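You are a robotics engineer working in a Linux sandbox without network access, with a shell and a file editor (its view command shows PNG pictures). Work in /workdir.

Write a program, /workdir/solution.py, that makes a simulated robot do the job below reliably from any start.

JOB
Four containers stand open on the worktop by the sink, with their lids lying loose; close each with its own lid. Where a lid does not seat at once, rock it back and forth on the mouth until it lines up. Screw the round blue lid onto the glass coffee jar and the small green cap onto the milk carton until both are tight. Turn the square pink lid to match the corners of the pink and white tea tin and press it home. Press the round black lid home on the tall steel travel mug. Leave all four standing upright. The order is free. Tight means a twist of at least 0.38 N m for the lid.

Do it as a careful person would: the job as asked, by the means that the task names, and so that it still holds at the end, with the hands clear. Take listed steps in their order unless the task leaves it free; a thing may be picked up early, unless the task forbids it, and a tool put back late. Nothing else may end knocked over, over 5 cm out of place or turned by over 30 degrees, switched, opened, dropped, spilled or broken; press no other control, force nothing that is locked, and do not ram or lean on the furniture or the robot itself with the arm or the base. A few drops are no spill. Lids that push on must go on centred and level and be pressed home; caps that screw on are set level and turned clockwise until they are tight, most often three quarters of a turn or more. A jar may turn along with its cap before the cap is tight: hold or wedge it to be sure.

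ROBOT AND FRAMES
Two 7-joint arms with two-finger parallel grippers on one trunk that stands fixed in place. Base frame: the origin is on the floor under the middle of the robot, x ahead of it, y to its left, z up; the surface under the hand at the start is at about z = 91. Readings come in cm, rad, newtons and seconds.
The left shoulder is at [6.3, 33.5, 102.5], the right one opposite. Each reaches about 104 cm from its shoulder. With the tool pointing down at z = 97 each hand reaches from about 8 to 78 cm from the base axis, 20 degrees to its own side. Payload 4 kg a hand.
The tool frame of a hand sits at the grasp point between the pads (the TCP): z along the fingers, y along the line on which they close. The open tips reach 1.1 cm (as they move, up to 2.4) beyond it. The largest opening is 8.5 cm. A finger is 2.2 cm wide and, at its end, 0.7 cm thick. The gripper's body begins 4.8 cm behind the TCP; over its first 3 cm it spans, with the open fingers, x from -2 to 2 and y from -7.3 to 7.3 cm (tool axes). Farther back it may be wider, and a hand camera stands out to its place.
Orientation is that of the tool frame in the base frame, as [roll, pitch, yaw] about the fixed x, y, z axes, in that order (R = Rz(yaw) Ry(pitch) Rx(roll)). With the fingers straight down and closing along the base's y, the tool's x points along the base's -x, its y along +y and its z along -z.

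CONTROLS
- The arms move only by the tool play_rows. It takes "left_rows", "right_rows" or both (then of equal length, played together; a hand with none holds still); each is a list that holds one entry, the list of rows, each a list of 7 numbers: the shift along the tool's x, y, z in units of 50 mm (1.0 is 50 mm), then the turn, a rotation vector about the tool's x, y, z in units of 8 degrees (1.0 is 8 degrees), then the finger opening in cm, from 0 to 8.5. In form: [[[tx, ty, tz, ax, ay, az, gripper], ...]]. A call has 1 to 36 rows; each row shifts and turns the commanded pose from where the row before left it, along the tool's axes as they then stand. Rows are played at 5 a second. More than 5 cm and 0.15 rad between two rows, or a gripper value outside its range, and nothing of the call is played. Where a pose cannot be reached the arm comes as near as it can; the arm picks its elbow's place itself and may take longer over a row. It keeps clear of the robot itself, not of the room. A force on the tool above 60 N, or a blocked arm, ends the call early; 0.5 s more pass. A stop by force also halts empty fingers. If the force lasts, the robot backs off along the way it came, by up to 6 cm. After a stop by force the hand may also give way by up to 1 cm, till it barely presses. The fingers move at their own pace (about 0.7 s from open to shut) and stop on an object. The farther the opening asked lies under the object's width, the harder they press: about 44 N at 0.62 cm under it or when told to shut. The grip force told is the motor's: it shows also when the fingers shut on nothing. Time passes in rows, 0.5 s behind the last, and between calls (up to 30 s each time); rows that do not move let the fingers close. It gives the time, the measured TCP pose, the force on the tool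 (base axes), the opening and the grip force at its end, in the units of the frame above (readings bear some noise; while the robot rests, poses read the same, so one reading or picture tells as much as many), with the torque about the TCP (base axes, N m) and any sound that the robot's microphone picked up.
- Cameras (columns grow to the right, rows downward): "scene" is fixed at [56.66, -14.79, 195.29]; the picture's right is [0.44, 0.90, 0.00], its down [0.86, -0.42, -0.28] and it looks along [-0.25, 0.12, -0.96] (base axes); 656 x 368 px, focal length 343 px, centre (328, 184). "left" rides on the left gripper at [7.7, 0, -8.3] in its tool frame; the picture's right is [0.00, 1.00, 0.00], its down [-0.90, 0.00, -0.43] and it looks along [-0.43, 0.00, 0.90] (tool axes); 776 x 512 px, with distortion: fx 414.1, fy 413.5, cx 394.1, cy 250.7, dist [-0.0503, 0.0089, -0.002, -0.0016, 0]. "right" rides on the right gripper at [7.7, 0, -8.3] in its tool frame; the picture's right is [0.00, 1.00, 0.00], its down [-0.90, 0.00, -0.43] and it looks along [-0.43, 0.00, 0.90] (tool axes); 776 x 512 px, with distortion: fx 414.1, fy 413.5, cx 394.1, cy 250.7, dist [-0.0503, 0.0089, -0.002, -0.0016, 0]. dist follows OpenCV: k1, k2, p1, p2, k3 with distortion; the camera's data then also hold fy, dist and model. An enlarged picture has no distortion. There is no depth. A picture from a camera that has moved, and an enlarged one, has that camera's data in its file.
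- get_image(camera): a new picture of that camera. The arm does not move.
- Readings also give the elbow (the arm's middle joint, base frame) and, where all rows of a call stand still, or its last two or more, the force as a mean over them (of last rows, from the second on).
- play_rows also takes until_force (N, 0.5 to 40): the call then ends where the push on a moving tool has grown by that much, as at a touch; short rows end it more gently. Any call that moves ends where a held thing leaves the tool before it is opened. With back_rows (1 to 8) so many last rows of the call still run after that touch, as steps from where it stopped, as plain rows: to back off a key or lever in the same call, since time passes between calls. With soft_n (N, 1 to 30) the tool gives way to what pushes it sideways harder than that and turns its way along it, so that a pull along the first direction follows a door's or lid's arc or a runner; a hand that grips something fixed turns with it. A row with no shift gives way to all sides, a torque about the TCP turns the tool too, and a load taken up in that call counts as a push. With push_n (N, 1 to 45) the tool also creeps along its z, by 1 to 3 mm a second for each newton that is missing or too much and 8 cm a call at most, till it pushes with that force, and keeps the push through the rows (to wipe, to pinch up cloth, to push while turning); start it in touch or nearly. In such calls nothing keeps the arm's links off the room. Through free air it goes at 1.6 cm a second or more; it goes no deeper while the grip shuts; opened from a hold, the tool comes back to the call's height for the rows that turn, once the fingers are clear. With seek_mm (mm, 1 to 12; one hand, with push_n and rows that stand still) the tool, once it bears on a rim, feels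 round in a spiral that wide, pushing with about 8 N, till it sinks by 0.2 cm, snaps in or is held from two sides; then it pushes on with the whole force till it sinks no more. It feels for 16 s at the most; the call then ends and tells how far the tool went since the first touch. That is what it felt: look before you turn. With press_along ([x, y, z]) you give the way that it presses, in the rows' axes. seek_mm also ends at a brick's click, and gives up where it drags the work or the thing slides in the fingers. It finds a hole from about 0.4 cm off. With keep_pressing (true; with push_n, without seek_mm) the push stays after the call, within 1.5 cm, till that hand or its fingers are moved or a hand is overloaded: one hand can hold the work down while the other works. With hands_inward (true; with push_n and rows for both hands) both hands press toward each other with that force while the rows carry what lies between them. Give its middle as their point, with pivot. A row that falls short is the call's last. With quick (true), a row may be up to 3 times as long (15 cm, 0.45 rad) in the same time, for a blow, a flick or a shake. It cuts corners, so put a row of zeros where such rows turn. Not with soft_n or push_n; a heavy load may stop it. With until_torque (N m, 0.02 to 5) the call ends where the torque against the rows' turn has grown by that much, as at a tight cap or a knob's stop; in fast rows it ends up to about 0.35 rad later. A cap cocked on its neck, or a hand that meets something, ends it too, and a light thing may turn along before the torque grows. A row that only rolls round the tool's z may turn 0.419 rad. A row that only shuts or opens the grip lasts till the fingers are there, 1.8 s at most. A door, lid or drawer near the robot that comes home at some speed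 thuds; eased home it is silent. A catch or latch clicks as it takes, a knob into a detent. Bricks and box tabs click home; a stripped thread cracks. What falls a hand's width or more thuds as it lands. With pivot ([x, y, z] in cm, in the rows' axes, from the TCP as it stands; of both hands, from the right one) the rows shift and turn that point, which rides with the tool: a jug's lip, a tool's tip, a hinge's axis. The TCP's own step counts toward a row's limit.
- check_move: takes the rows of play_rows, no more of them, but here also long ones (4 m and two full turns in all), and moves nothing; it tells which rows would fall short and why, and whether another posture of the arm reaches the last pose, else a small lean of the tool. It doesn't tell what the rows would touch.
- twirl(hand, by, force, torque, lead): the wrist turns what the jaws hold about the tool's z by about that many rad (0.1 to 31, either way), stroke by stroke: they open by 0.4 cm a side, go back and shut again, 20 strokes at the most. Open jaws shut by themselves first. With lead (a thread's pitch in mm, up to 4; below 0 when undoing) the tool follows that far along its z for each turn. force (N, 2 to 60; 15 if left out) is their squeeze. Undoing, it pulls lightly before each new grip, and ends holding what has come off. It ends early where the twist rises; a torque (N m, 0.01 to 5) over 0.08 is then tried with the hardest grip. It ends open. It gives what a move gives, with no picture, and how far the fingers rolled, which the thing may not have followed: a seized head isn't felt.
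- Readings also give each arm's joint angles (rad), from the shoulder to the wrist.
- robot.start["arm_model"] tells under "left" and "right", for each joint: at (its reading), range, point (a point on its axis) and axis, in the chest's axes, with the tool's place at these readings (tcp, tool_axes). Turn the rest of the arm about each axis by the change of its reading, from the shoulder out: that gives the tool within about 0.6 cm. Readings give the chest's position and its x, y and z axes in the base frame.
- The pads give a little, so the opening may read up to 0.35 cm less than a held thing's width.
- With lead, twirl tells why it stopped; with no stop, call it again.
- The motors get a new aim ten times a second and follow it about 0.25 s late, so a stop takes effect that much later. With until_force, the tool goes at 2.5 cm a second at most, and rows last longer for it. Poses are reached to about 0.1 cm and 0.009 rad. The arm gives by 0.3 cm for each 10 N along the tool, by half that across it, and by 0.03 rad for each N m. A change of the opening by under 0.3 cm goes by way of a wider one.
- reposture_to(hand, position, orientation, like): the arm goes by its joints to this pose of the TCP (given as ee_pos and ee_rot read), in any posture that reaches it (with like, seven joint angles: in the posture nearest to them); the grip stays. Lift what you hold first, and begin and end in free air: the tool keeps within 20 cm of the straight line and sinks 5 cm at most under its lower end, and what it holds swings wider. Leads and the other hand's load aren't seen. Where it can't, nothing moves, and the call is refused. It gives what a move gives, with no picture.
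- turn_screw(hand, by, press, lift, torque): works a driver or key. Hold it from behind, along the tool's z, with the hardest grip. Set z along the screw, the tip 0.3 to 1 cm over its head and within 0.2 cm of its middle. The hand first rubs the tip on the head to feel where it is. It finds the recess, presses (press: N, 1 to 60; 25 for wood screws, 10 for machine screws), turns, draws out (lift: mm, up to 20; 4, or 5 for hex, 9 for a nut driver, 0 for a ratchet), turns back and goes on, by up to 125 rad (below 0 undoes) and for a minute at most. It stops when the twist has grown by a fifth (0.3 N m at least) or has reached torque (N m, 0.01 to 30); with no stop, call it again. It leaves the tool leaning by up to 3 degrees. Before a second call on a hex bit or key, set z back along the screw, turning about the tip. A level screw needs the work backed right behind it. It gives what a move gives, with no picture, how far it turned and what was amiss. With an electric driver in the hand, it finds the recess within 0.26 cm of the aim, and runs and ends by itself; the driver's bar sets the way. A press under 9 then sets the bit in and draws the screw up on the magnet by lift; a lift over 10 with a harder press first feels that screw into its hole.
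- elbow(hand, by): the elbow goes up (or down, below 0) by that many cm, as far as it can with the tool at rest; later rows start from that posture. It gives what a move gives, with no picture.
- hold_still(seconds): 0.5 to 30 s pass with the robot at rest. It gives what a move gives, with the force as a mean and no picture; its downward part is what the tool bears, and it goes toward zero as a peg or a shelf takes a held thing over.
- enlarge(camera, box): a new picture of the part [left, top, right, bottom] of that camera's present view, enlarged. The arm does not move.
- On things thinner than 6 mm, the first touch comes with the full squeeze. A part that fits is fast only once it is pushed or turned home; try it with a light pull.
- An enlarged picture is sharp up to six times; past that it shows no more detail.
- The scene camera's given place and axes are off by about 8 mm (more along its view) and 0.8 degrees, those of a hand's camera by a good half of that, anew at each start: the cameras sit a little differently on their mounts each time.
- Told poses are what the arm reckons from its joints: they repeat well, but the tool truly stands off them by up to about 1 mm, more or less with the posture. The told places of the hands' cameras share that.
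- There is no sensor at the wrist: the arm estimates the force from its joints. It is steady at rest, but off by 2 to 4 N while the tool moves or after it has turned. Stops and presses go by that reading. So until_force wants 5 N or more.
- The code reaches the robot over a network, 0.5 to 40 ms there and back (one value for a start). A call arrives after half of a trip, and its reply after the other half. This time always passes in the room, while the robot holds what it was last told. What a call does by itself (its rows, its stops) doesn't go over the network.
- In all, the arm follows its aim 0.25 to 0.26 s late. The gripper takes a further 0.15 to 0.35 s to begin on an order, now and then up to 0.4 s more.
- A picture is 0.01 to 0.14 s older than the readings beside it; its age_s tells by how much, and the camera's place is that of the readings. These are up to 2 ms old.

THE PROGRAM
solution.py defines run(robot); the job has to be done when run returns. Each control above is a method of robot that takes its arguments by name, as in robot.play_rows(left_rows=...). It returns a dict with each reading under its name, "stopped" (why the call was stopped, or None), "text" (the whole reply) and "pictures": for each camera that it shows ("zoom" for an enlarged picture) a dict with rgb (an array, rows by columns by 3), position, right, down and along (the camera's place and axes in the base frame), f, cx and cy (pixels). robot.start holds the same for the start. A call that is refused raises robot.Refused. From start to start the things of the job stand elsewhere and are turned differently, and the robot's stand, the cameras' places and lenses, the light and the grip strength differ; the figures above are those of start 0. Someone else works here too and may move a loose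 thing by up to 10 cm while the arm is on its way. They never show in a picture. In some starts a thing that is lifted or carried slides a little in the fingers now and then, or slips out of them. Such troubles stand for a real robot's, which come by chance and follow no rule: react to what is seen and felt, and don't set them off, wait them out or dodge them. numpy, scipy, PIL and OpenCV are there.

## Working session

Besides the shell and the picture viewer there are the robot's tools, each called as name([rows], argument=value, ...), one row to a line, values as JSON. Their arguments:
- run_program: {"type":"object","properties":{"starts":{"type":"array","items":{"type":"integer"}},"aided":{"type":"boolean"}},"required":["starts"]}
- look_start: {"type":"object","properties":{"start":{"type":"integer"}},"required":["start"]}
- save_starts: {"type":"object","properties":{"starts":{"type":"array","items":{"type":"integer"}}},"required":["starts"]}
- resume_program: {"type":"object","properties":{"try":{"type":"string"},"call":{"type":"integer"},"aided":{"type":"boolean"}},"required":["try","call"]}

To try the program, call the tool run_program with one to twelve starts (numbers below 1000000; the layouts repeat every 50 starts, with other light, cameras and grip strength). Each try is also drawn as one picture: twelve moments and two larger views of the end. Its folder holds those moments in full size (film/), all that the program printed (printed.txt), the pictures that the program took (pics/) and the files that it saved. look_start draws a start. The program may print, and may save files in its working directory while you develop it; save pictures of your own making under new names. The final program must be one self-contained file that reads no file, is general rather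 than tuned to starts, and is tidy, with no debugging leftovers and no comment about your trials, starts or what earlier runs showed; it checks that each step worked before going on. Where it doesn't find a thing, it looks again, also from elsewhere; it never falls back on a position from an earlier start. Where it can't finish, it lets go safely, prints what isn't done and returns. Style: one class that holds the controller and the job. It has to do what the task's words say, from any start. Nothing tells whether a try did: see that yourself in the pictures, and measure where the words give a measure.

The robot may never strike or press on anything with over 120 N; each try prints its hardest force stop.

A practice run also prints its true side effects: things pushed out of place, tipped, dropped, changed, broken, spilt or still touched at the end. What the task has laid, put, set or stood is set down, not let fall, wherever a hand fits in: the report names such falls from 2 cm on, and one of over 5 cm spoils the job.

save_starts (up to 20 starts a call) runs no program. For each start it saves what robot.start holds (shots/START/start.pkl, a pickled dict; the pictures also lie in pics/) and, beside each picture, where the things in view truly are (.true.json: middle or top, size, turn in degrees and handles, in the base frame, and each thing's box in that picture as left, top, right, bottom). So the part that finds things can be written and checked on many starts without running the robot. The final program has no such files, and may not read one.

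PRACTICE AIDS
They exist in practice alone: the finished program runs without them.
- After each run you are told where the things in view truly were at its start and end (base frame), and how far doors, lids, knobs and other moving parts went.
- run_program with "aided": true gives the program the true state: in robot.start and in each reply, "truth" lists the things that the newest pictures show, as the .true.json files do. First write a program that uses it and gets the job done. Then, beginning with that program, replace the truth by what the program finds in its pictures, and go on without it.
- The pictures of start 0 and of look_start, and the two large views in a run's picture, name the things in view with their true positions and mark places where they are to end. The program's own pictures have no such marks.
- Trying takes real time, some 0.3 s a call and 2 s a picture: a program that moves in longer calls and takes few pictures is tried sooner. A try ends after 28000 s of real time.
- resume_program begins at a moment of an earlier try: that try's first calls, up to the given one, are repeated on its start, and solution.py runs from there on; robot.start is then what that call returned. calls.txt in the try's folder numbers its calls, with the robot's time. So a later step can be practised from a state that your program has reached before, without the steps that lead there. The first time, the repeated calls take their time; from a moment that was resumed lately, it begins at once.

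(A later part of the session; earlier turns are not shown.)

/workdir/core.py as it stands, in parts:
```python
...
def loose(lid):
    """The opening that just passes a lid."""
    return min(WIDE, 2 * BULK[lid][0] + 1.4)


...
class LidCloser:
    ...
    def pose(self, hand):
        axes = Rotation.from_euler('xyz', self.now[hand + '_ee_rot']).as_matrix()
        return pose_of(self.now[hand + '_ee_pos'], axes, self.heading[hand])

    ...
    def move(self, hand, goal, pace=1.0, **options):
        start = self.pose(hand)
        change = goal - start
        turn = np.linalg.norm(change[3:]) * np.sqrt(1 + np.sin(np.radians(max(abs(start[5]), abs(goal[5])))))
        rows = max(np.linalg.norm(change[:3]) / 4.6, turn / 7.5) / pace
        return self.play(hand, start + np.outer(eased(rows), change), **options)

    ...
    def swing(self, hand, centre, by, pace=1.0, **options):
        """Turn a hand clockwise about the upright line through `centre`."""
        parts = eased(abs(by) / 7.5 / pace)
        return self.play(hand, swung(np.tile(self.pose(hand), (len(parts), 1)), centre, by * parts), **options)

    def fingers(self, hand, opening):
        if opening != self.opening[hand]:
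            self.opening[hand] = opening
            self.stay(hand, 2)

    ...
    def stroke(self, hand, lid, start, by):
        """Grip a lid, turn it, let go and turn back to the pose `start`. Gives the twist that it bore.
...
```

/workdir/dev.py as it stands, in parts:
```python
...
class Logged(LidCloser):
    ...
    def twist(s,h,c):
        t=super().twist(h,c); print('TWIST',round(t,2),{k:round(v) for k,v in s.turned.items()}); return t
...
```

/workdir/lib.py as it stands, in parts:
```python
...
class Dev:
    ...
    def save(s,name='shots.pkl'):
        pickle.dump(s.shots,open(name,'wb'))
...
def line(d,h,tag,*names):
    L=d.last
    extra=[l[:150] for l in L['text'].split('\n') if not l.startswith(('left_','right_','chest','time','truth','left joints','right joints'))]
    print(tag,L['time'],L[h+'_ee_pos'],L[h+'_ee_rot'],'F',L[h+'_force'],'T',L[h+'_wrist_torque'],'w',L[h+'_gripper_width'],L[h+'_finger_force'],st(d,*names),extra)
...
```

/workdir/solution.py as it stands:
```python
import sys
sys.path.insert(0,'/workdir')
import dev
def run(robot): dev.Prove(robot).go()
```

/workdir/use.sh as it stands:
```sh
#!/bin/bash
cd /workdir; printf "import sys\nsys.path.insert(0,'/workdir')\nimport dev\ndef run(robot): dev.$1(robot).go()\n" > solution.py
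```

View /workdir/tmp/ends041.png

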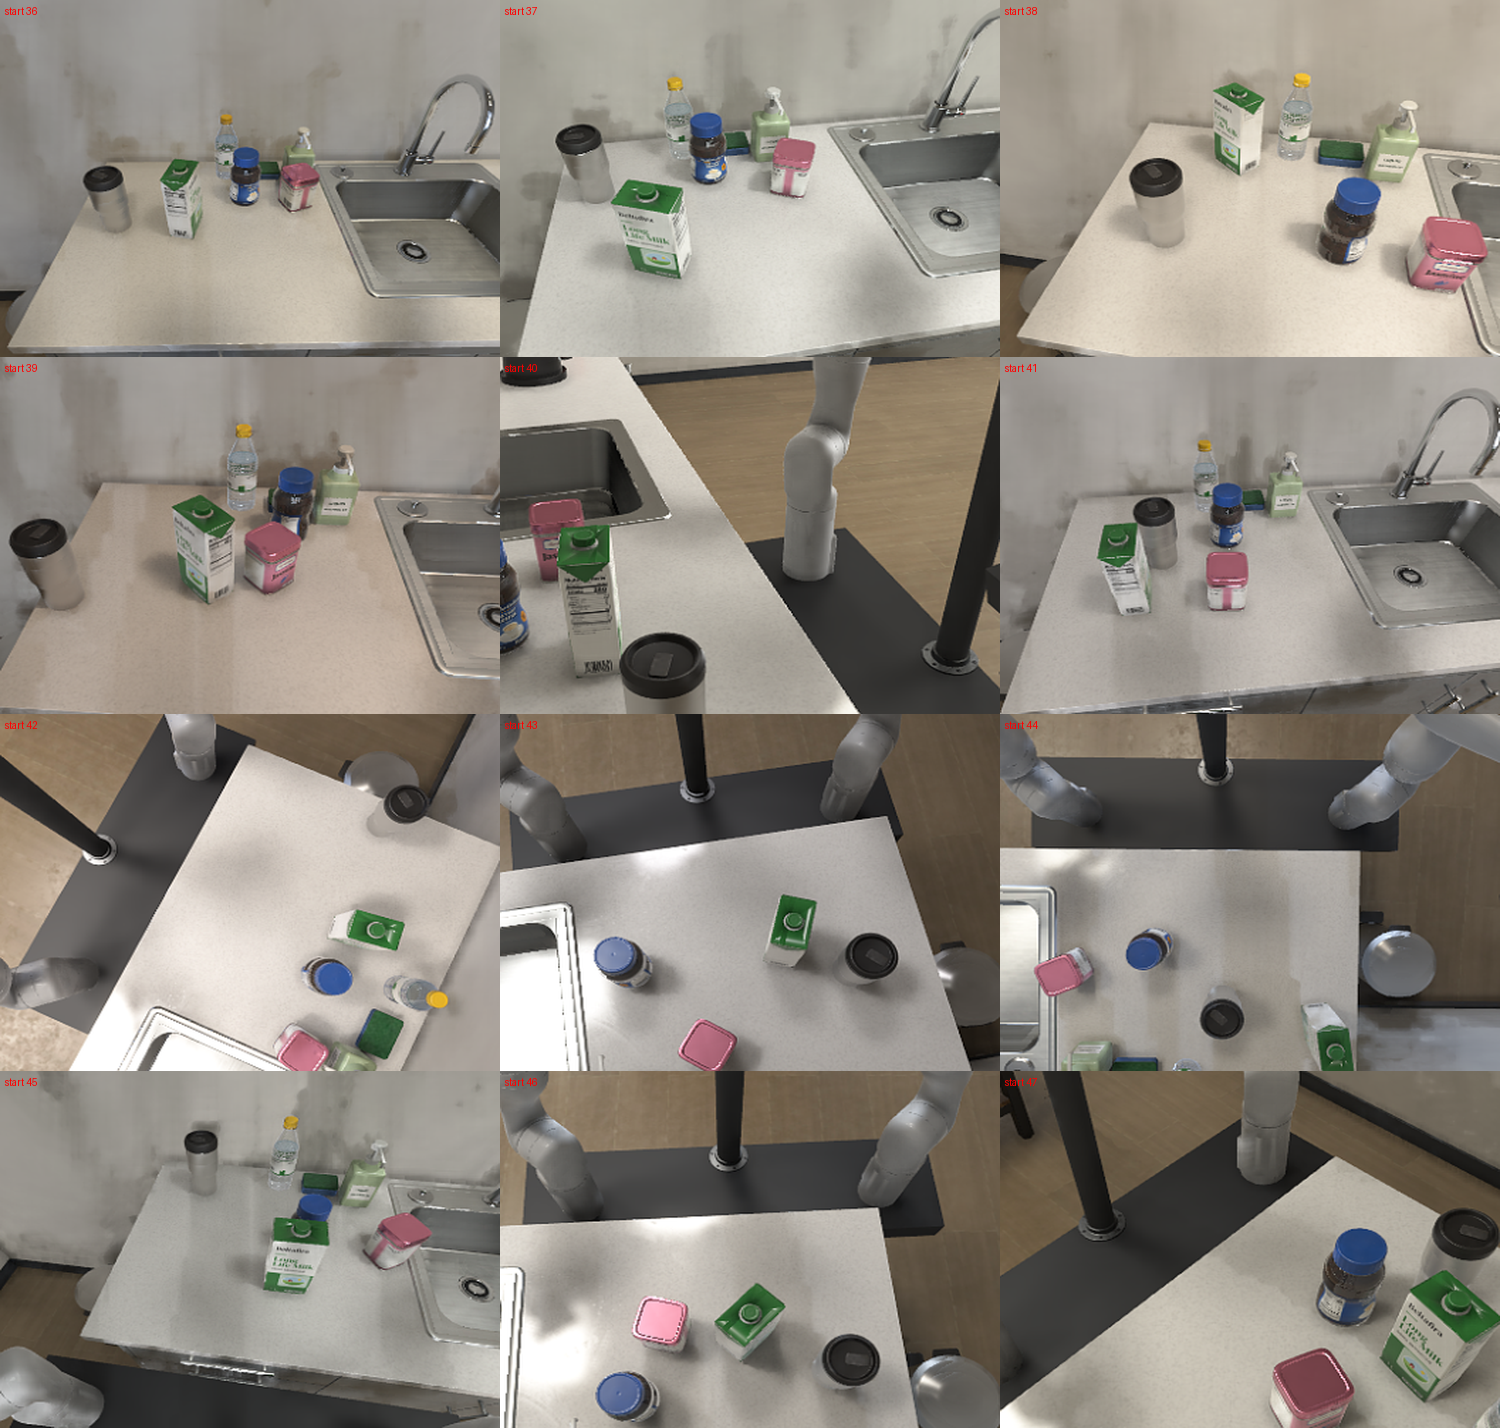

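```bash
cd /workdir && cat >> dev.py <<'E'

class Prove(Check):
    """Twists each screw lid in small steps, then by whole strokes; Check reports its true turn."""
    def screw(s,hand,lid,swing):
        c,start=s.places[lid],s.pose(hand); zero=s.twist(hand,c); steps=[]
        for k in range(7): s.swing(hand,c,2.5,pace=.3); steps.append(round(float(s.twist(hand,c)-zero),2))
        s.fingers(hand,loose(lid)); s.move(hand,start,pace=.3)
        strokes=[round(float(s.stroke(hand,lid,start,25)),2) for k in range(3 if lid=='green' else 0)]
        print(lid,'twist by steps',steps,'by strokes',strokes,file=sys.__stdout__); return max(steps+strokes)
E
./use.sh Prove; python -c "import dev"
```

```text
(no output)
```

resume_program(try="041_start36", call=466, aided=true)

```text
start 36: the program ran to its end; ended at 1047 s after 137 calls; force stops 0; side effects: none; picture: runs/042_start36/film.png
truly, at the start (base frame, cm): coffee jar middle [69.8, -6.1, 99.1], turned -46.0 degrees; tea tin middle [67.7, -19.9, 96.6], turned 111.0 degrees; long life milk carton middle [58.7, 8.6, 101.1], turned 168.0 degrees; travel mug middle [59.5, 25.7, 98.6], turned 33.0 degrees; lid middle [38.0, 10.0, 91.5], turned 90.0 degrees; lid middle [38.0, 26.0, 92.5], turned 90.0 degrees; lid middle [40.0, -18.0, 91.9], turned 90.0 degrees; lid middle [38.0, -4.0, 92.3], turned 90.0 degrees
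truly, at the end (base frame, cm): coffee jar middle [69.8, -6.3, 99.1], turned -59.0 degrees; tea tin middle [67.7, -19.9, 96.6], turned 111.0 degrees; long life milk carton middle [58.6, 8.5, 101.1], turned 166.0 degrees; travel mug middle [59.5, 25.7, 98.6], turned 33.0 degrees; lid middle [59.5, 25.7, 107.0], turned 149.0 degrees
truly, parts that move: tap spout turns from 0 (shut) to 60 (open) degrees: 0 at the start, 0 to 0 on the way, 0 at the end; top left service counter drawer slides from 0 (shut) to 475 (open) mm: 0 at the start, 0 to 0 on the way, 0 at the end; second left service counter drawer slides from 0 (shut) to 475 (open) mm: 0 at the start, 0 to 0 on the way, 0 at the end; tap lever turns from 0 (shut) to 40 (open) degrees: -0 at the start, -0 to -0 on the way, -0 at the end; washing-up liquid pump slides from 0 (shut) to 13 (open) mm: -0 at the start, -0 to -0 on the way, -0 at the end
{'pink': (100.9, 0, 0.1, 0), 'black': (105.5, 0, 0.0, 0), 'blue': (105.0, 0, 0.0, 0), 'green': (110.5, 0, 0.0, 0)}
blue twist by steps [0.69, 0.79, 0.84, 0.66, 0.76, 0.58, 0.7] by strokes []
blue turned on by 0.0
green twist by steps [0.14, 0.42, 0.4, 0.51, 0.29, 0.41, 0.41] by strokes [0.73, 0.54, 0.38]
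green turned on by -1.0
```

resume_program(try="041_start45", call=374, aided=true)

```text
start 45: the program ran to its end; ended at 914 s after 135 calls; force stops 0; side effects: none; picture: runs/043_start45/film.png
truly, at the start (base frame, cm): coffee jar middle [47.2, -9.8, 99.1], turned 84.0 degrees; tea tin middle [47.8, -28.9, 96.6], turned 32.0 degrees; long life milk carton middle [36.9, -6.5, 101.1], turned -89.0 degrees; travel mug middle [67.1, 16.9, 98.6], turned 90.0 degrees; lid middle [30.0, -23.0, 91.9], turned 90.0 degrees; lid middle [28.0, 5.0, 91.5], turned 90.0 degrees; lid middle [28.0, -9.0, 92.3], turned 90.0 degrees; lid middle [28.0, 21.0, 92.5], turned 90.0 degrees; washing-up liquid pump middle [66.7, -23.6, 109.4], slid to -0.0 (shut 0.0, open 1.3); lid middle [72.0, -3.6, 112.0], turned 90.0 degrees; water bottle middle [72.0, -3.6, 101.6], turned 90.0 degrees; top left service counter drawer middle [42.5, 3.4, 78.7], slid to 0.0 (shut 0.0, open 47.5); washing-up liquid middle [67.8, -23.6, 98.6], turned 90.0 degrees
truly, at the end (base frame, cm): coffee jar middle [47.2, -9.5, 99.1], turned 65.0 degrees; tea tin middle [47.8, -28.9, 96.6], turned 32.0 degrees; long life milk carton middle [36.9, -6.5, 101.1], turned -89.0 degrees; travel mug middle [67.1, 16.9, 98.6], turned 90.0 degrees; lid middle [47.8, -28.9, 101.7], turned -58.0 degrees; tap spout middle [65.0, -61.1, 118.2], turned to 0.0 degrees (shut 0.0, open 60.0)
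truly, parts that move: washing-up liquid pump slides from 0 (shut) to 13 (open) mm: -0 at the start, -0 to -0 on the way, -0 at the end; top left service counter drawer slides from 0 (shut) to 475 (open) mm: 0 at the start, 0 to 0 on the way, 0 at the end; tap spout turns from 0 (shut) to 60 (open) degrees: 0 at the start, 0 to 0 on the way, 0 at the end; second left service counter drawer slides from 0 (shut) to 475 (open) mm: 0 at the start, 0 to 0 on the way, 0 at the end
{'pink': (100.8, 0, 0.0, 0), 'black': (105.7, 0, 0.0, 0), 'blue': (105.0, 0, 0.0, 0), 'green': (110.5, 0, 0.0, 0)}
blue twist by steps [0.53, 0.6, 0.11, 0.28, 0.02, 0.7, 0.68] by strokes []
blue turned on by 1.0
green twist by steps [0.49, 0.42, 0.4, 0.42, 0.48, 0.41, 0.35] by strokes [0.38, 0.35, 0.39]
green turned on by 0.0
```

```bash
cd /workdir && cp core.py solution.py && cmp solution.py tmp/v041.py && echo restored
```

```text
restored
```

run_program(starts=[48,49])

```text
start 48: the program ran to its end; ended at 885 s after 494 calls; force stops 0; side effects: none; picture: runs/044_start48/film.png
truly, at the start (base frame, cm): coffee jar middle [62.9, -14.6, 99.1], turned 112.0 degrees; tea tin middle [61.8, -29.4, 96.6], turned 44.0 degrees; long life milk carton middle [58.9, 0.9, 101.1], turned -159.0 degrees; travel mug middle [60.5, 20.8, 98.6], turned 168.0 degrees; lid middle [38.0, 5.0, 91.5], turned 90.0 degrees; lid middle [40.0, -23.0, 91.9], turned 90.0 degrees; lid middle [38.0, -9.0, 92.3], turned 90.0 degrees; lid middle [38.0, 21.0, 92.5], turned 90.0 degrees
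truly, at the end (base frame, cm): coffee jar middle [62.9, -14.7, 99.1], turned 110.0 degrees; tea tin middle [61.9, -29.5, 96.6], turned 44.0 degrees; long life milk carton middle [58.9, 0.9, 101.1], turned -161.0 degrees; travel mug middle [59.3, 21.1, 98.6], turned 175.0 degrees
truly, parts that move: washing-up liquid pump slides from 0 (shut) to 13 (open) mm: -0 at the start, -0 to -0 on the way, -0 at the end; tap spout turns from 0 (shut) to 60 (open) degrees: 0 at the start, 0 to 0 on the way, 0 at the end; top left service counter drawer slides from 0 (shut) to 475 (open) mm: 0 at the start, 0 to 0 on the way, 0 at the end; second left service counter drawer slides from 0 (shut) to 475 (open) mm: 0 at the start, 0 to 0 on the way, 0 at the end
The pink lid is pressed home, with a snap.
Trouble with the black lid: it slipped out of the fingers.
Trouble with the black lid: it slipped out of the fingers.
The black lid is pressed home, with a snap.
The blue lid is tight: it bore 0.83 N m after strokes of 277 degrees.
The green cap is tight: it bore 0.62 N m after strokes of 351 degrees.

start 49: the program ran to its end; ended at 694 s after 377 calls; force stops 0; side effects: none; picture: runs/044_start49/film.png
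truly, at the start (base frame, cm): coffee jar middle [64.2, -22.1, 99.1], turned 111.0 degrees; tea tin middle [54.1, -33.9, 96.6], turned 33.0 degrees; long life milk carton middle [60.1, 8.9, 101.1], turned -141.0 degrees; travel mug middle [47.3, 17.3, 98.6], turned 86.0 degrees; lid middle [33.0, -14.0, 92.3], turned 90.0 degrees; lid middle [35.0, -28.0, 91.9], turned 90.0 degrees; lid middle [33.0, 16.0, 92.5], turned 90.0 degrees; lid middle [33.0, 0.0, 91.5], turned 90.0 degrees; washing-up liquid pump middle [71.7, -33.5, 109.4], slid to -0.0 (shut 0.0, open 1.3)
truly, at the end (base frame, cm): coffee jar middle [64.3, -22.1, 99.1], turned 100.0 degrees; tea tin middle [54.2, -33.9, 96.6], turned 33.0 degrees; long life milk carton middle [60.2, 8.9, 101.1], turned -141.0 degrees; travel mug middle [47.3, 17.3, 98.6], turned 86.0 degrees; lid middle [54.2, -33.9, 101.7], turned -57.0 degrees; lid middle [47.3, 17.3, 107.0], turned 155.0 degrees
truly, parts that move: washing-up liquid pump slides from 0 (shut) to 13 (open) mm: -0 at the start, -0 to -0 on the way, -0 at the end; tap spout turns from 0 (shut) to 60 (open) degrees: 0 at the start, 0 to 0 on the way, 0 at the end; top left service counter drawer slides from 0 (shut) to 475 (open) mm: 0 at the start, 0 to 0 on the way, 0 at the end; second left service counter drawer slides from 0 (shut) to 475 (open) mm: 0 at the start, 0 to 0 on the way, 0 at the end
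The pink lid is pressed home, with a snap.
The black lid is pressed home, with a snap.
The blue lid is tight: it bore 0.61 N m after strokes of 287 degrees.
The green cap is tight: it bore 0.33 N m after strokes of 360 degrees.
```

View /workdir/runs/041_start44/film.png

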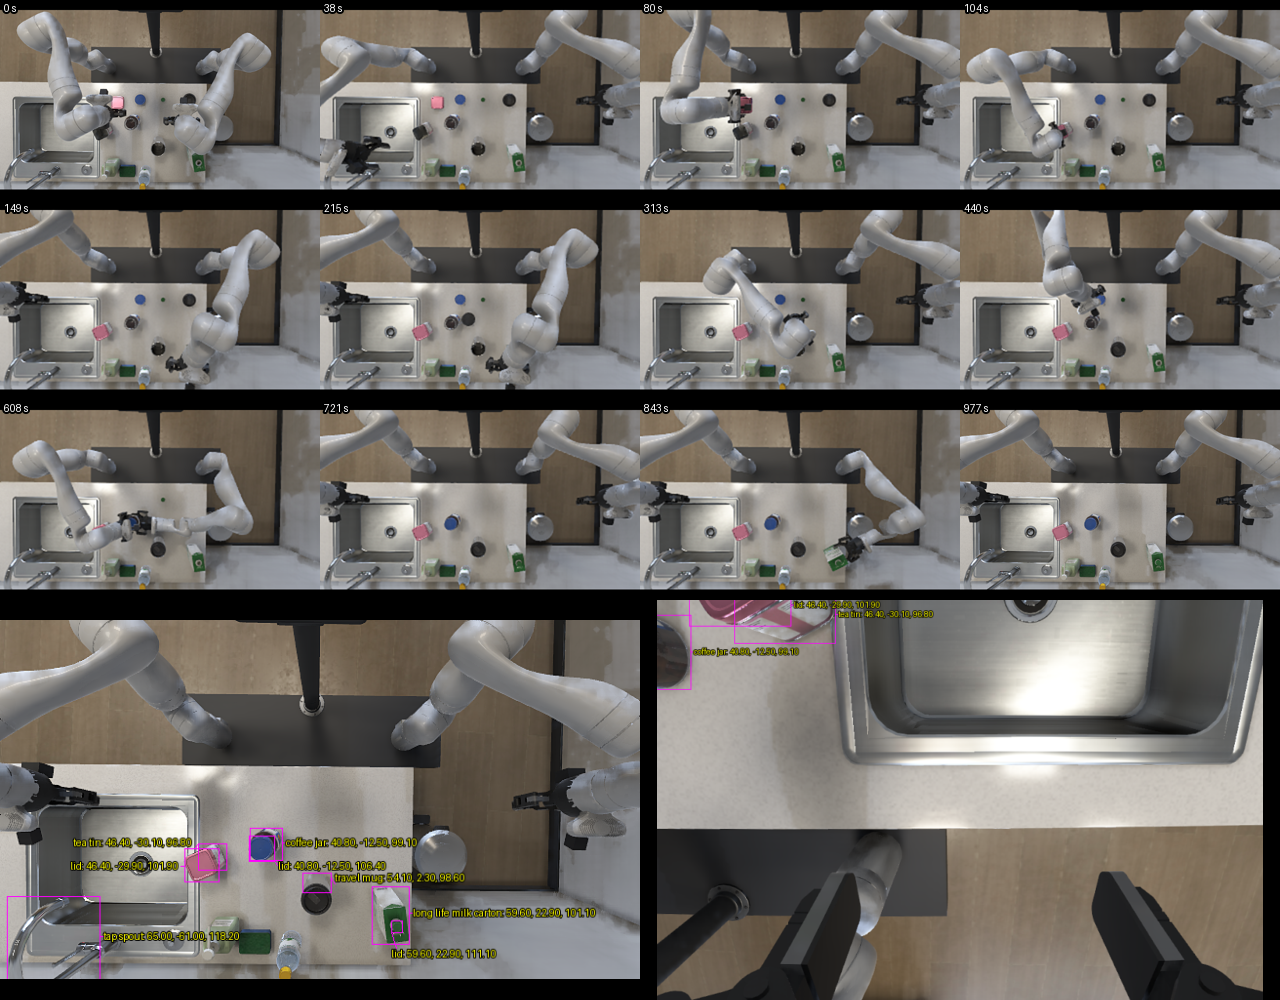

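View /workdir/runs/041_start40/film.png

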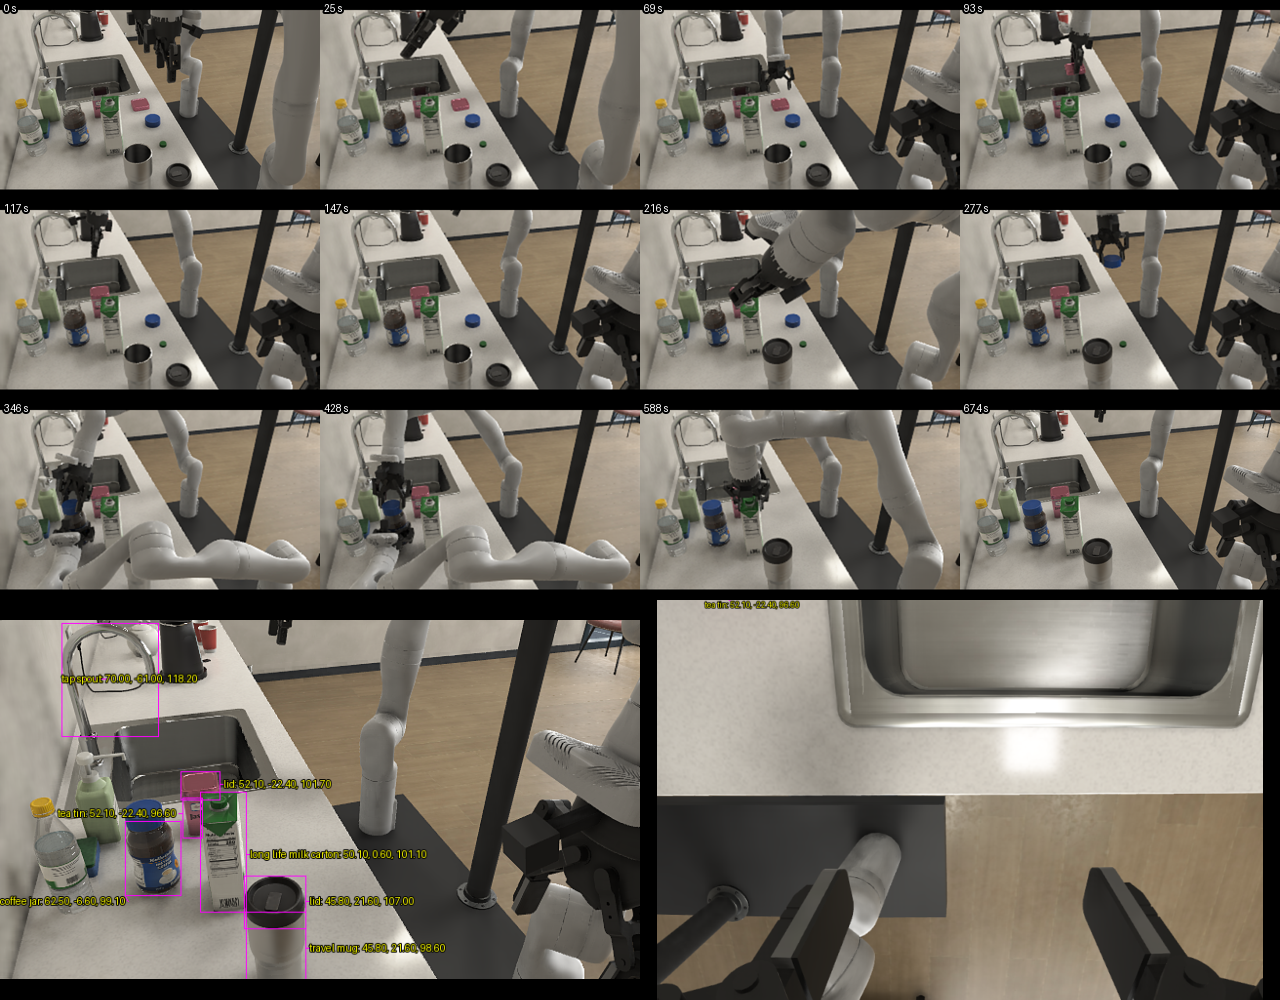

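View /workdir/runs/044_start48/film.png

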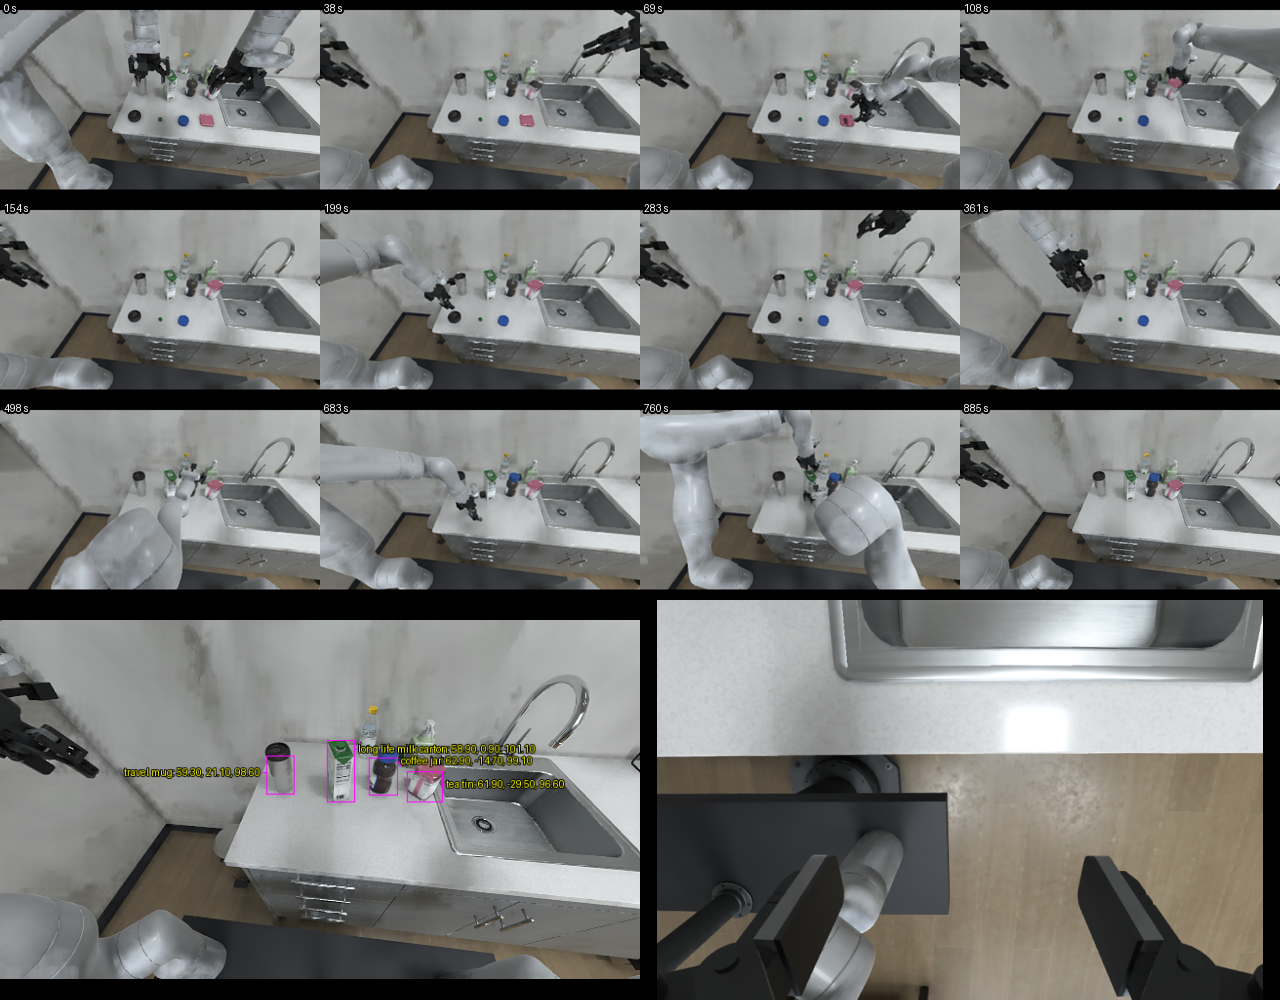

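View /workdir/runs/044_start49/film.png

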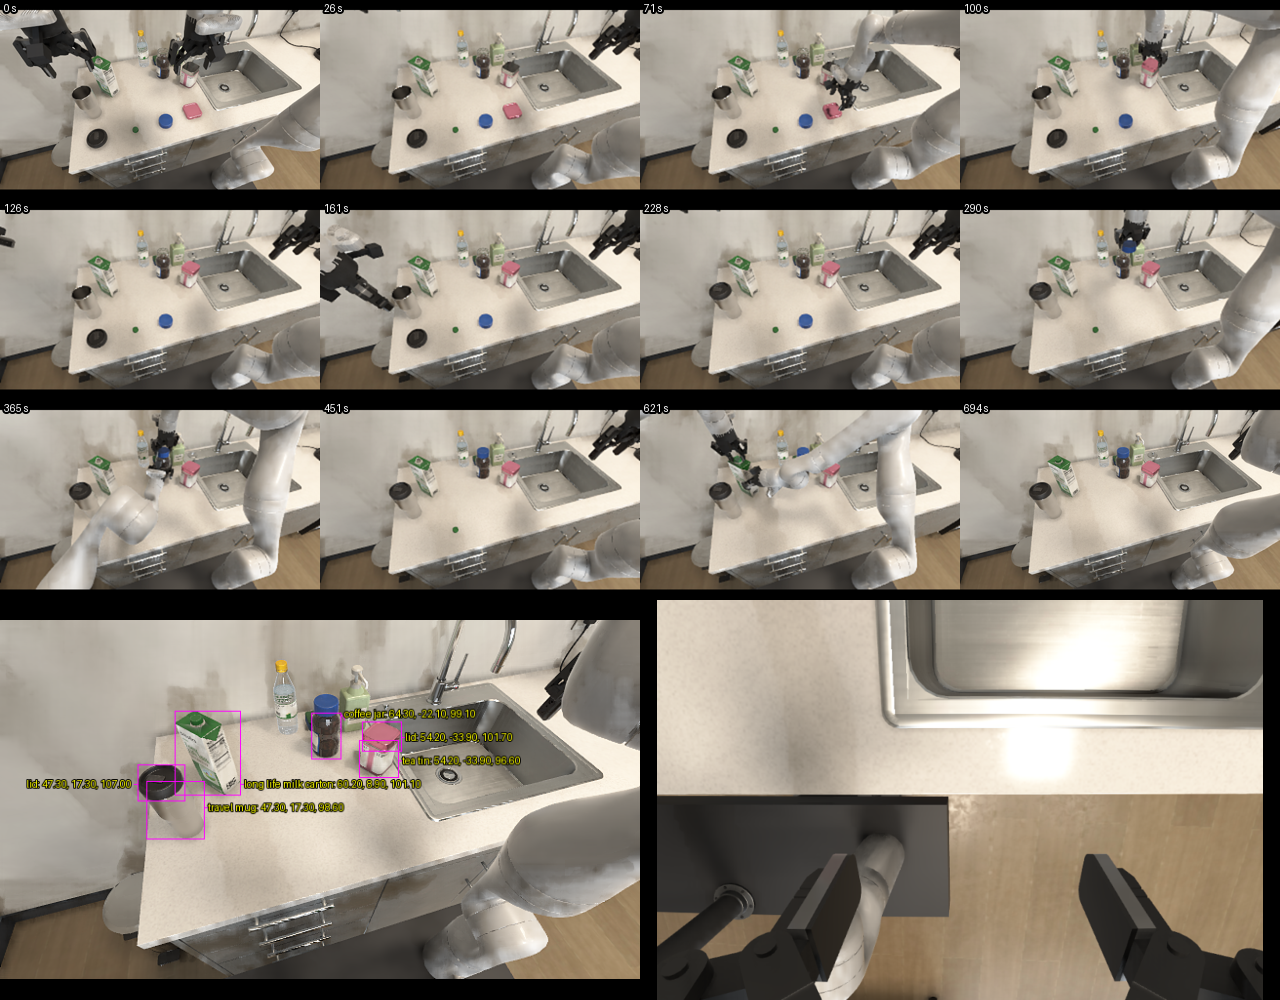

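```bash
cd /workdir; tail -1 runs/044_start49/calls.txt; tail -1 runs/044_start48/calls.txt; sed -n 80,190p runs/044_start48/calls.txt | tr '\n' ';' | cut -c1-2800; echo; ls runs/044_start48/pics | grep png | tr '\n' ' ' | cut -c1-900; echo; grep -n "open(\|import \|print(\|truth\|#" solution.py | grep -v "^.*# ---" | cut -c1-150
```

```text
374 694.4 s play_rows
494 884.5 s reposture_to
80 154.5 s play_rows;81 157.4 s reposture_to;82 160.3 s play_rows;83 161.3 s hold_still;84 161.3 s get_image;85 163.8 s play_rows;86 164.8 s hold_still;87 164.8 s get_image;88 166.7 s play_rows;89 167.7 s hold_still;90 167.7 s get_image;91 170.0 s play_rows;92 172.1 s reposture_to;93 178.6 s play_rows;94 179.6 s hold_still;95 179.6 s get_image;96 188.5 s play_rows;97 189.5 s hold_still;98 189.5 s get_image;99 191.7 s play_rows;100 192.4 s play_rows;101 194.1 s play_rows;102 194.8 s play_rows;103 195.5 s play_rows;104 196.2 s play_rows;105 197.5 s play_rows;106 199.5 s play_rows;107 201.4 s play_rows;108 204.2 s play_rows;109 207.1 s play_rows;110 208.1 s hold_still;111 208.1 s get_image;112 210.8 s play_rows;113 211.8 s hold_still;114 211.8 s get_image;115 213.5 s play_rows;116 214.5 s hold_still;117 214.5 s get_image;118 217.2 s play_rows;119 220.3 s reposture_to;120 223.2 s play_rows;121 224.2 s hold_still;122 224.2 s get_image;123 226.8 s play_rows;124 227.8 s hold_still;125 227.8 s get_image;126 229.5 s play_rows;127 230.5 s hold_still;128 230.5 s get_image;129 232.8 s play_rows;130 234.9 s reposture_to;131 239.9 s play_rows;132 240.9 s hold_still;133 240.9 s get_image;134 243.9 s play_rows;135 244.9 s hold_still;136 244.9 s get_image;137 248.1 s play_rows;138 249.8 s play_rows;139 250.5 s play_rows;140 252.4 s play_rows;141 254.3 s play_rows;142 257.6 s play_rows;143 260.3 s play_rows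;144 263.2 s play_rows;145 264.2 s hold_still;146 264.2 s get_image;147 266.9 s play_rows;148 267.9 s hold_still;149 267.9 s get_image;150 269.6 s play_rows;151 270.6 s hold_still;152 270.6 s get_image;153 273.3 s play_rows;154 276.9 s reposture_to;155 279.8 s play_rows;156 280.8 s hold_still;157 280.8 s get_image;158 283.3 s play_rows;159 284.3 s hold_still;160 284.3 s get_image;161 286.1 s play_rows;162 287.1 s hold_still;163 287.1 s get_image;164 289.4 s play_rows;165 291.5 s reposture_to;166 302.1 s play_rows;167 303.1 s hold_still;168 303.1 s get_image;169 305.6 s play_rows;170 306.6 s hold_still;171 306.6 s get_image;172 308.3 s play_rows;173 309.3 s hold_still;174 309.3 s get_image;175 311.6 s play_rows;176 314.4 s play_rows;177 315.4 s hold_still;178 315.4 s get_image;179 317.9 s play_rows;180 318.9 s hold_still;181 318.9 s get_image;182 320.6 s play_rows;183 321.6 s hold_still;184 321.6 s get_image;185 323.5 s play_rows;186 342.2 s play_rows;187 343.2 s hold_still;188 343.2 s get_image;189 352.0 s play_rows;190 353.0 s hold_still;

000_left.png 000_right.png 000_scene.png 012_left.png 016_left.png 019_left.png 026_right.png 029_right.png 033_right.png 040_right.png 044_right.png 053_right.png 057_right.png 094_left.png 097_left.png 100_left.png 106_right.png 110_right.png 113_right.png 119_left.png 123_left.png 137_left.png 141_left.png 144_left.png 150_right.png 153_right.png 156_right.png 162_left.png 165_left.png 176_left.png 180_left.png 183_left.png 188_right.png 192_right.png 195_right.png 201_left.png 204_left.png 207_left.png 211_right.png 215_right.png 218_right.png 223_left.png 226_left.png 234_left.png 237_left.png 258_left.png 261_left.png 264_left.png 269_right.png 272_right.png 276_right.png 281_right.png 285_right.png 298_right.png 301_right.png 312_left.png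 316_left.png 325_right.png 328_right.png 405_left.png 408_left.png 411_left.png 417_right.png 420_right.png 423_right.png 428_left.png 432_left.

10:import contextlib
11:import copy
12:import itertools
13:from types import SimpleNamespace
15:import cv2
16:import numpy as np
17:from scipy.ndimage import gaussian_filter1d, map_coordinates
18:from scipy.optimize import least_squares
19:from scipy.spatial.transform import Rotation
21:# The worktop's height, and its depth and width from its far left corner to the sink.
38:# Each thing as an upright box with rounded corners: half length, half width, corner radius, height.
46:# Height of the fingertips over a lid's foot while they hold it.
49:# The light push (N) that seats a lid, and how far its foot then lies under the rim; the same once it is home.
54:# A level screw lid turns freely this far before it grows snug.
57:# A screw lid is tight once it has borne a firm twist (N m) twice, or far more than that once. The fingers may slip
58:# before, above all on the small cap; then a lesser twist will do, but only well past the end of the thread.
63:# The turn after which a thread holds its lid. The small cap gets it at once, so that it cannot be jogged off.
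66:# What it adds to the cost of a plan that a lid has to be set down and taken anew on its way.
69:# Scores of a search from which a find is likely or sure, and the shares of its edges that make a fit good or close.
73:# The grid of a search, and the reach of one that takes in the whole worktop.
76:# The turn after which a thing looks the same again, and the RGB weights of each tint.
81:# How each thing looks from above. An outline is (tint inside, half length, half width, corner radius,
82:# height of its far side, height of its near side); the patch is (colour, half size, height).
97:# The outer edges of each lid, as (half width, corner radius, height).
105:# The edges round each mouth: a tint, and (half length, half width, corner radius, height, +1 if the tint is inside).
1407:            # The container comes up with the lid, so the lid is on after all.
1460:                print(f'The {TITLES[lid]} is pressed home' + (', with a snap.' if lid in self.snapped else '.'))
1535:        print(f'The {TITLES[lid]} is tight: it bore {twist:.2f} N m after strokes of {self.turned[lid]:.0f} degrees.')
1650:                print(f'While clearing the hands: {trouble}.')
1669:                    print(f'Trouble with the {TITLES[lid]}: {trouble}.')
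1673:                print(f'Not done: the {TITLES[container]} is not closed with the {TITLES[lid]}.')
1675:            print(f'Not done: the {TITLES[container]} is not back as it stood.')
```

```bash
cd /workdir && python - <<'E'
from PIL import Image, ImageDraw
import glob
F=sorted(glob.glob('runs/044_start48/film/*.png'))
M=Image.new('RGB',(1500,800))
for i,k in enumerate((4,6,7,8,11)):
    im=Image.open(F[k]).convert('RGB'); w,h=im.size
    im=im.crop((int(w*.38),int(h*.28),int(w*.50),int(h*.56))).resize((300,400),Image.LANCZOS)
    d=ImageDraw.Draw(im); d.text((5,5),F[k].split('/')[-1],fill=(255,0,0)); d.line((0,270,300,270),fill=(255,0,0)); M.paste(im,(i*300,0))
for i,n in enumerate(('234','237')):
    M.paste(Image.open(f'runs/044_start48/pics/{n}_left.png').convert('RGB').resize((606,400)),(i*620,400))
M.save('tmp/m48.png')
E
sed -n 190,226p runs/044_start48/calls.txt | tr '\n' ';'; ./use.sh Prove
```

```text
190 353.0 s hold_still;191 353.1 s get_image;192 355.2 s play_rows;193 356.9 s play_rows;194 358.2 s play_rows;195 361.1 s play_rows;196 366.8 s play_rows;197 367.8 s hold_still;198 367.8 s get_image;199 369.3 s play_rows;200 370.3 s hold_still;201 370.3 s get_image;202 376.5 s play_rows;203 377.6 s play_rows;204 378.3 s play_rows;205 379.0 s play_rows;206 379.7 s play_rows;207 382.0 s play_rows;208 384.1 s play_rows;209 385.9 s play_rows;210 387.4 s play_rows;211 389.1 s play_rows;212 390.2 s play_rows;213 391.4 s play_rows;214 393.9 s play_rows;215 395.4 s play_rows;216 396.9 s play_rows;217 399.8 s play_rows;218 402.7 s play_rows;219 403.7 s hold_still;220 403.7 s get_image;221 406.4 s play_rows;222 407.4 s hold_still;223 407.4 s get_image;224 409.1 s play_rows;225 410.1 s hold_still;226 410.1 s get_image;
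```

View /workdir/tmp/m48.png

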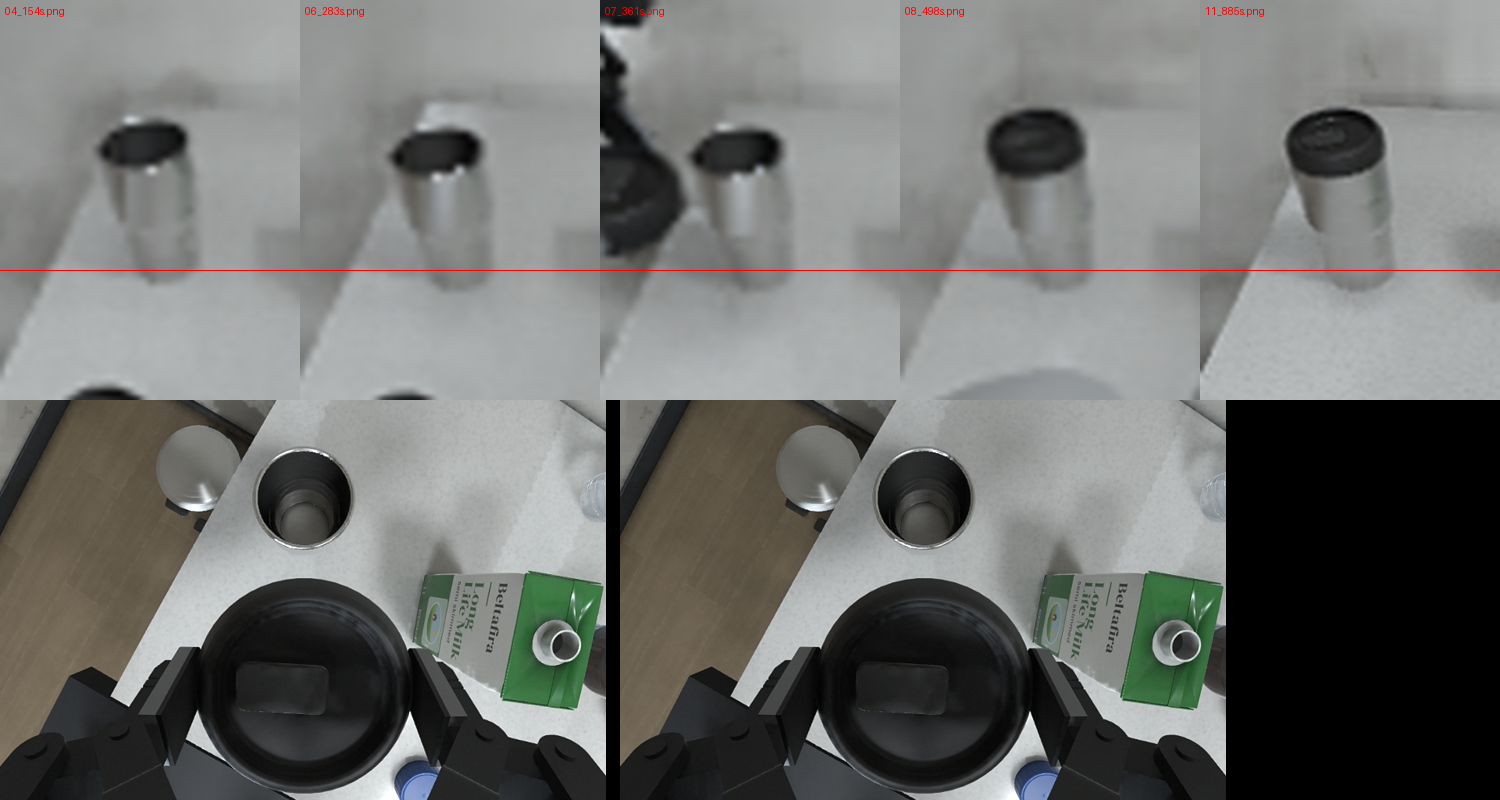

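resume_program(try="044_start49", call=374, aided=true)

```text
start 49: the program ran to its end; ended at 1015 s after 187 calls; force stops 0; side effects: milk was pushed out of place; coffee jar was pushed out of place; picture: runs/045_start49/film.png
truly, at the start (base frame, cm): coffee jar middle [64.2, -22.1, 99.1], turned 111.0 degrees; tea tin middle [54.1, -33.9, 96.6], turned 33.0 degrees; long life milk carton middle [60.1, 8.9, 101.1], turned -141.0 degrees; travel mug middle [47.3, 17.3, 98.6], turned 86.0 degrees; lid middle [33.0, -14.0, 92.3], turned 90.0 degrees; lid middle [35.0, -28.0, 91.9], turned 90.0 degrees; lid middle [33.0, 16.0, 92.5], turned 90.0 degrees; lid middle [33.0, 0.0, 91.5], turned 90.0 degrees; washing-up liquid pump middle [71.7, -33.5, 109.4], slid to -0.0 (shut 0.0, open 1.3)
truly, at the end (base frame, cm): coffee jar middle [60.4, -13.9, 99.1], turned 85.0 degrees; tea tin middle [54.2, -33.9, 96.6], turned 33.0 degrees; long life milk carton middle [60.3, 9.2, 101.1], turned 55.0 degrees; travel mug middle [47.3, 17.3, 98.6], turned 86.0 degrees; lid middle [54.2, -33.9, 101.7], turned -57.0 degrees; lid middle [47.3, 17.3, 107.0], turned 155.0 degrees
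truly, parts that move: washing-up liquid pump slides from 0 (shut) to 13 (open) mm: -0 at the start, -0 to -0 on the way, -0 at the end; tap spout turns from 0 (shut) to 60 (open) degrees: 0 at the start, 0 to 0 on the way, 0 at the end; top left service counter drawer slides from 0 (shut) to 475 (open) mm: 0 at the start, 0 to 0 on the way, 0 at the end; second left service counter drawer slides from 0 (shut) to 475 (open) mm: 0 at the start, 0 to 0 on the way, 0 at the end
{'pink': (100.8, 0, 0.0, 0), 'black': (105.5, 0, 0.0, 0), 'blue': (105.0, 0, 0.0, 0), 'green': (110.5, 0, 0.0, 0)}
blue twist by steps [0.73, 0.81, 0.89, 1.11, 1.01, 0.17, 0.56] by strokes []
blue turned on by 1.0
green twist by steps [0.36, 0.46, 0.44, 0.4, 0.35, 0.32, 0.37] by strokes [0.34, 0.29, 0.31]
green turned on by 0.0
```

resume_program(try="041_start40", call=373, aided=true)

```text
start 40: the program ran to its end; ended at 887 s after 126 calls; force stops 0; side effects: none; picture: runs/046_start40/film.png
truly, at the start (base frame, cm): coffee jar middle [62.7, -6.6, 99.1], turned -143.0 degrees; tea tin middle [51.9, -22.4, 96.6], turned 177.0 degrees; long life milk carton middle [50.1, 0.6, 101.1], turned 81.0 degrees; travel mug middle [45.8, 21.6, 98.6], turned 109.0 degrees; lid middle [33.0, -9.0, 92.3], turned 90.0 degrees; lid middle [35.0, -23.0, 91.9], turned 90.0 degrees; lid middle [33.0, 21.0, 92.5], turned 90.0 degrees; lid middle [33.0, 5.0, 91.5], turned 90.0 degrees; washing-up liquid pump middle [71.7, -25.2, 109.4], slid to -0.0 (shut 0.0, open 1.3)
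truly, at the end (base frame, cm): coffee jar middle [62.4, -6.5, 99.1], turned -149.0 degrees; tea tin middle [52.1, -22.4, 96.6], turned 177.0 degrees; long life milk carton middle [50.1, 0.6, 101.1], turned 81.0 degrees; travel mug middle [45.8, 21.6, 98.6], turned 109.0 degrees; lid middle [45.8, 21.6, 107.0], turned 156.0 degrees; lid middle [52.1, -22.4, 101.7], turned -3.0 degrees; tap spout middle [70.0, -61.0, 118.2], turned to 0.0 degrees (shut 0.0, open 60.0)
truly, parts that move: washing-up liquid pump slides from 0 (shut) to 13 (open) mm: -0 at the start, -0 to -0 on the way, -0 at the end; tap spout turns from 0 (shut) to 60 (open) degrees: 0 at the start, 0 to 0 on the way, 0 at the end
{'pink': (100.8, 0, 0.0, 0), 'black': (105.5, 0, 0.0, 0), 'blue': (105.0, 0, 0.0, 0), 'green': (110.5, 0, 0.0, 0)}
blue twist by steps [0.51, 0.85, 0.71, 0.68, 0.49, 0.46, 0.57] by strokes []
blue turned on by 0.0
green twist by steps [0.26, 0.21, 0.36, 0.27, 0.36, 0.23, 0.22] by strokes [0.37, 0.37, 0.22]
green turned on by 0.0
```

resume_program(try="041_start44", call=525, aided=true)

```text
start 44: the program ran to its end; ended at 1226 s after 145 calls; force stops 0; side effects: milk was pushed out of place; picture: runs/047_start44/film.png
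truly, at the start (base frame, cm): coffee jar middle [40.9, -12.8, 99.1], turned 175.0 degrees; tea tin middle [46.4, -30.1, 96.8], turned 115.0 degrees; long life milk carton middle [59.9, 23.2, 101.1], turned 9.0 degrees; travel mug middle [54.1, 2.3, 98.6], turned 179.0 degrees; lid middle [30.0, -23.0, 91.9], turned 90.0 degrees; lid middle [28.0, -9.0, 92.3], turned 90.0 degrees; lid middle [28.0, 21.0, 92.5], turned 90.0 degrees; lid middle [28.0, 5.0, 91.5], turned 90.0 degrees; washing-up liquid pump middle [66.7, -25.4, 109.4], slid to -0.0 (shut 0.0, open 1.3); lid middle [72.0, -5.4, 112.0], turned 90.0 degrees; washing-up liquid middle [67.8, -25.4, 98.6], turned 90.0 degrees
truly, at the end (base frame, cm): coffee jar middle [40.8, -12.7, 99.1], turned 148.0 degrees; tea tin middle [46.4, -30.1, 96.8], turned 114.0 degrees; long life milk carton middle [59.5, 22.7, 101.1], turned -69.0 degrees; travel mug middle [54.1, 2.3, 98.6], turned 179.0 degrees; lid middle [46.4, -29.9, 101.9], turned -66.0 degrees; tap spout middle [65.0, -61.0, 118.2], turned to 0.0 degrees (shut 0.0, open 60.0); lid middle [40.8, -12.7, 106.3], turned -162.0 degrees; lid middle [59.5, 22.7, 111.1], turned -145.0 degrees
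truly, parts that move: washing-up liquid pump slides from 0 (shut) to 13 (open) mm: -0 at the start, -0 to -0 on the way, -0 at the end; tap spout turns from 0 (shut) to 60 (open) degrees: 0 at the start, 0 to 0 on the way, 0 at the end; tap lever turns from 0 (shut) to 40 (open) degrees: -0 at the start, -0 to -0 on the way, -0 at the end
{'pink': (100.8, 2, 0.2, 2), 'black': (105.5, 0, 0.0, 0), 'blue': (105.1, 0, 0.0, 0), 'green': (110.5, 0, 0.0, 0)}
blue twist by steps [0.66, 0.85, 0.93, 0.83, 0.8, 0.79, 0.69] by strokes []
blue turned on by 0.0
green twist by steps [0.31, 0.44, 0.45, 0.18, 0.47, 0.27, 0.25] by strokes [0.23, 0.49, 0.36]
green turned on by -1.0
```

```bash
cd /workdir && cp core.py solution.py && cmp solution.py runs/044_start49/solution.py && cmp solution.py runs/041_start36/solution.py && echo "restored: identical to the tried file"
```

```text
restored: identical to the tried file
```

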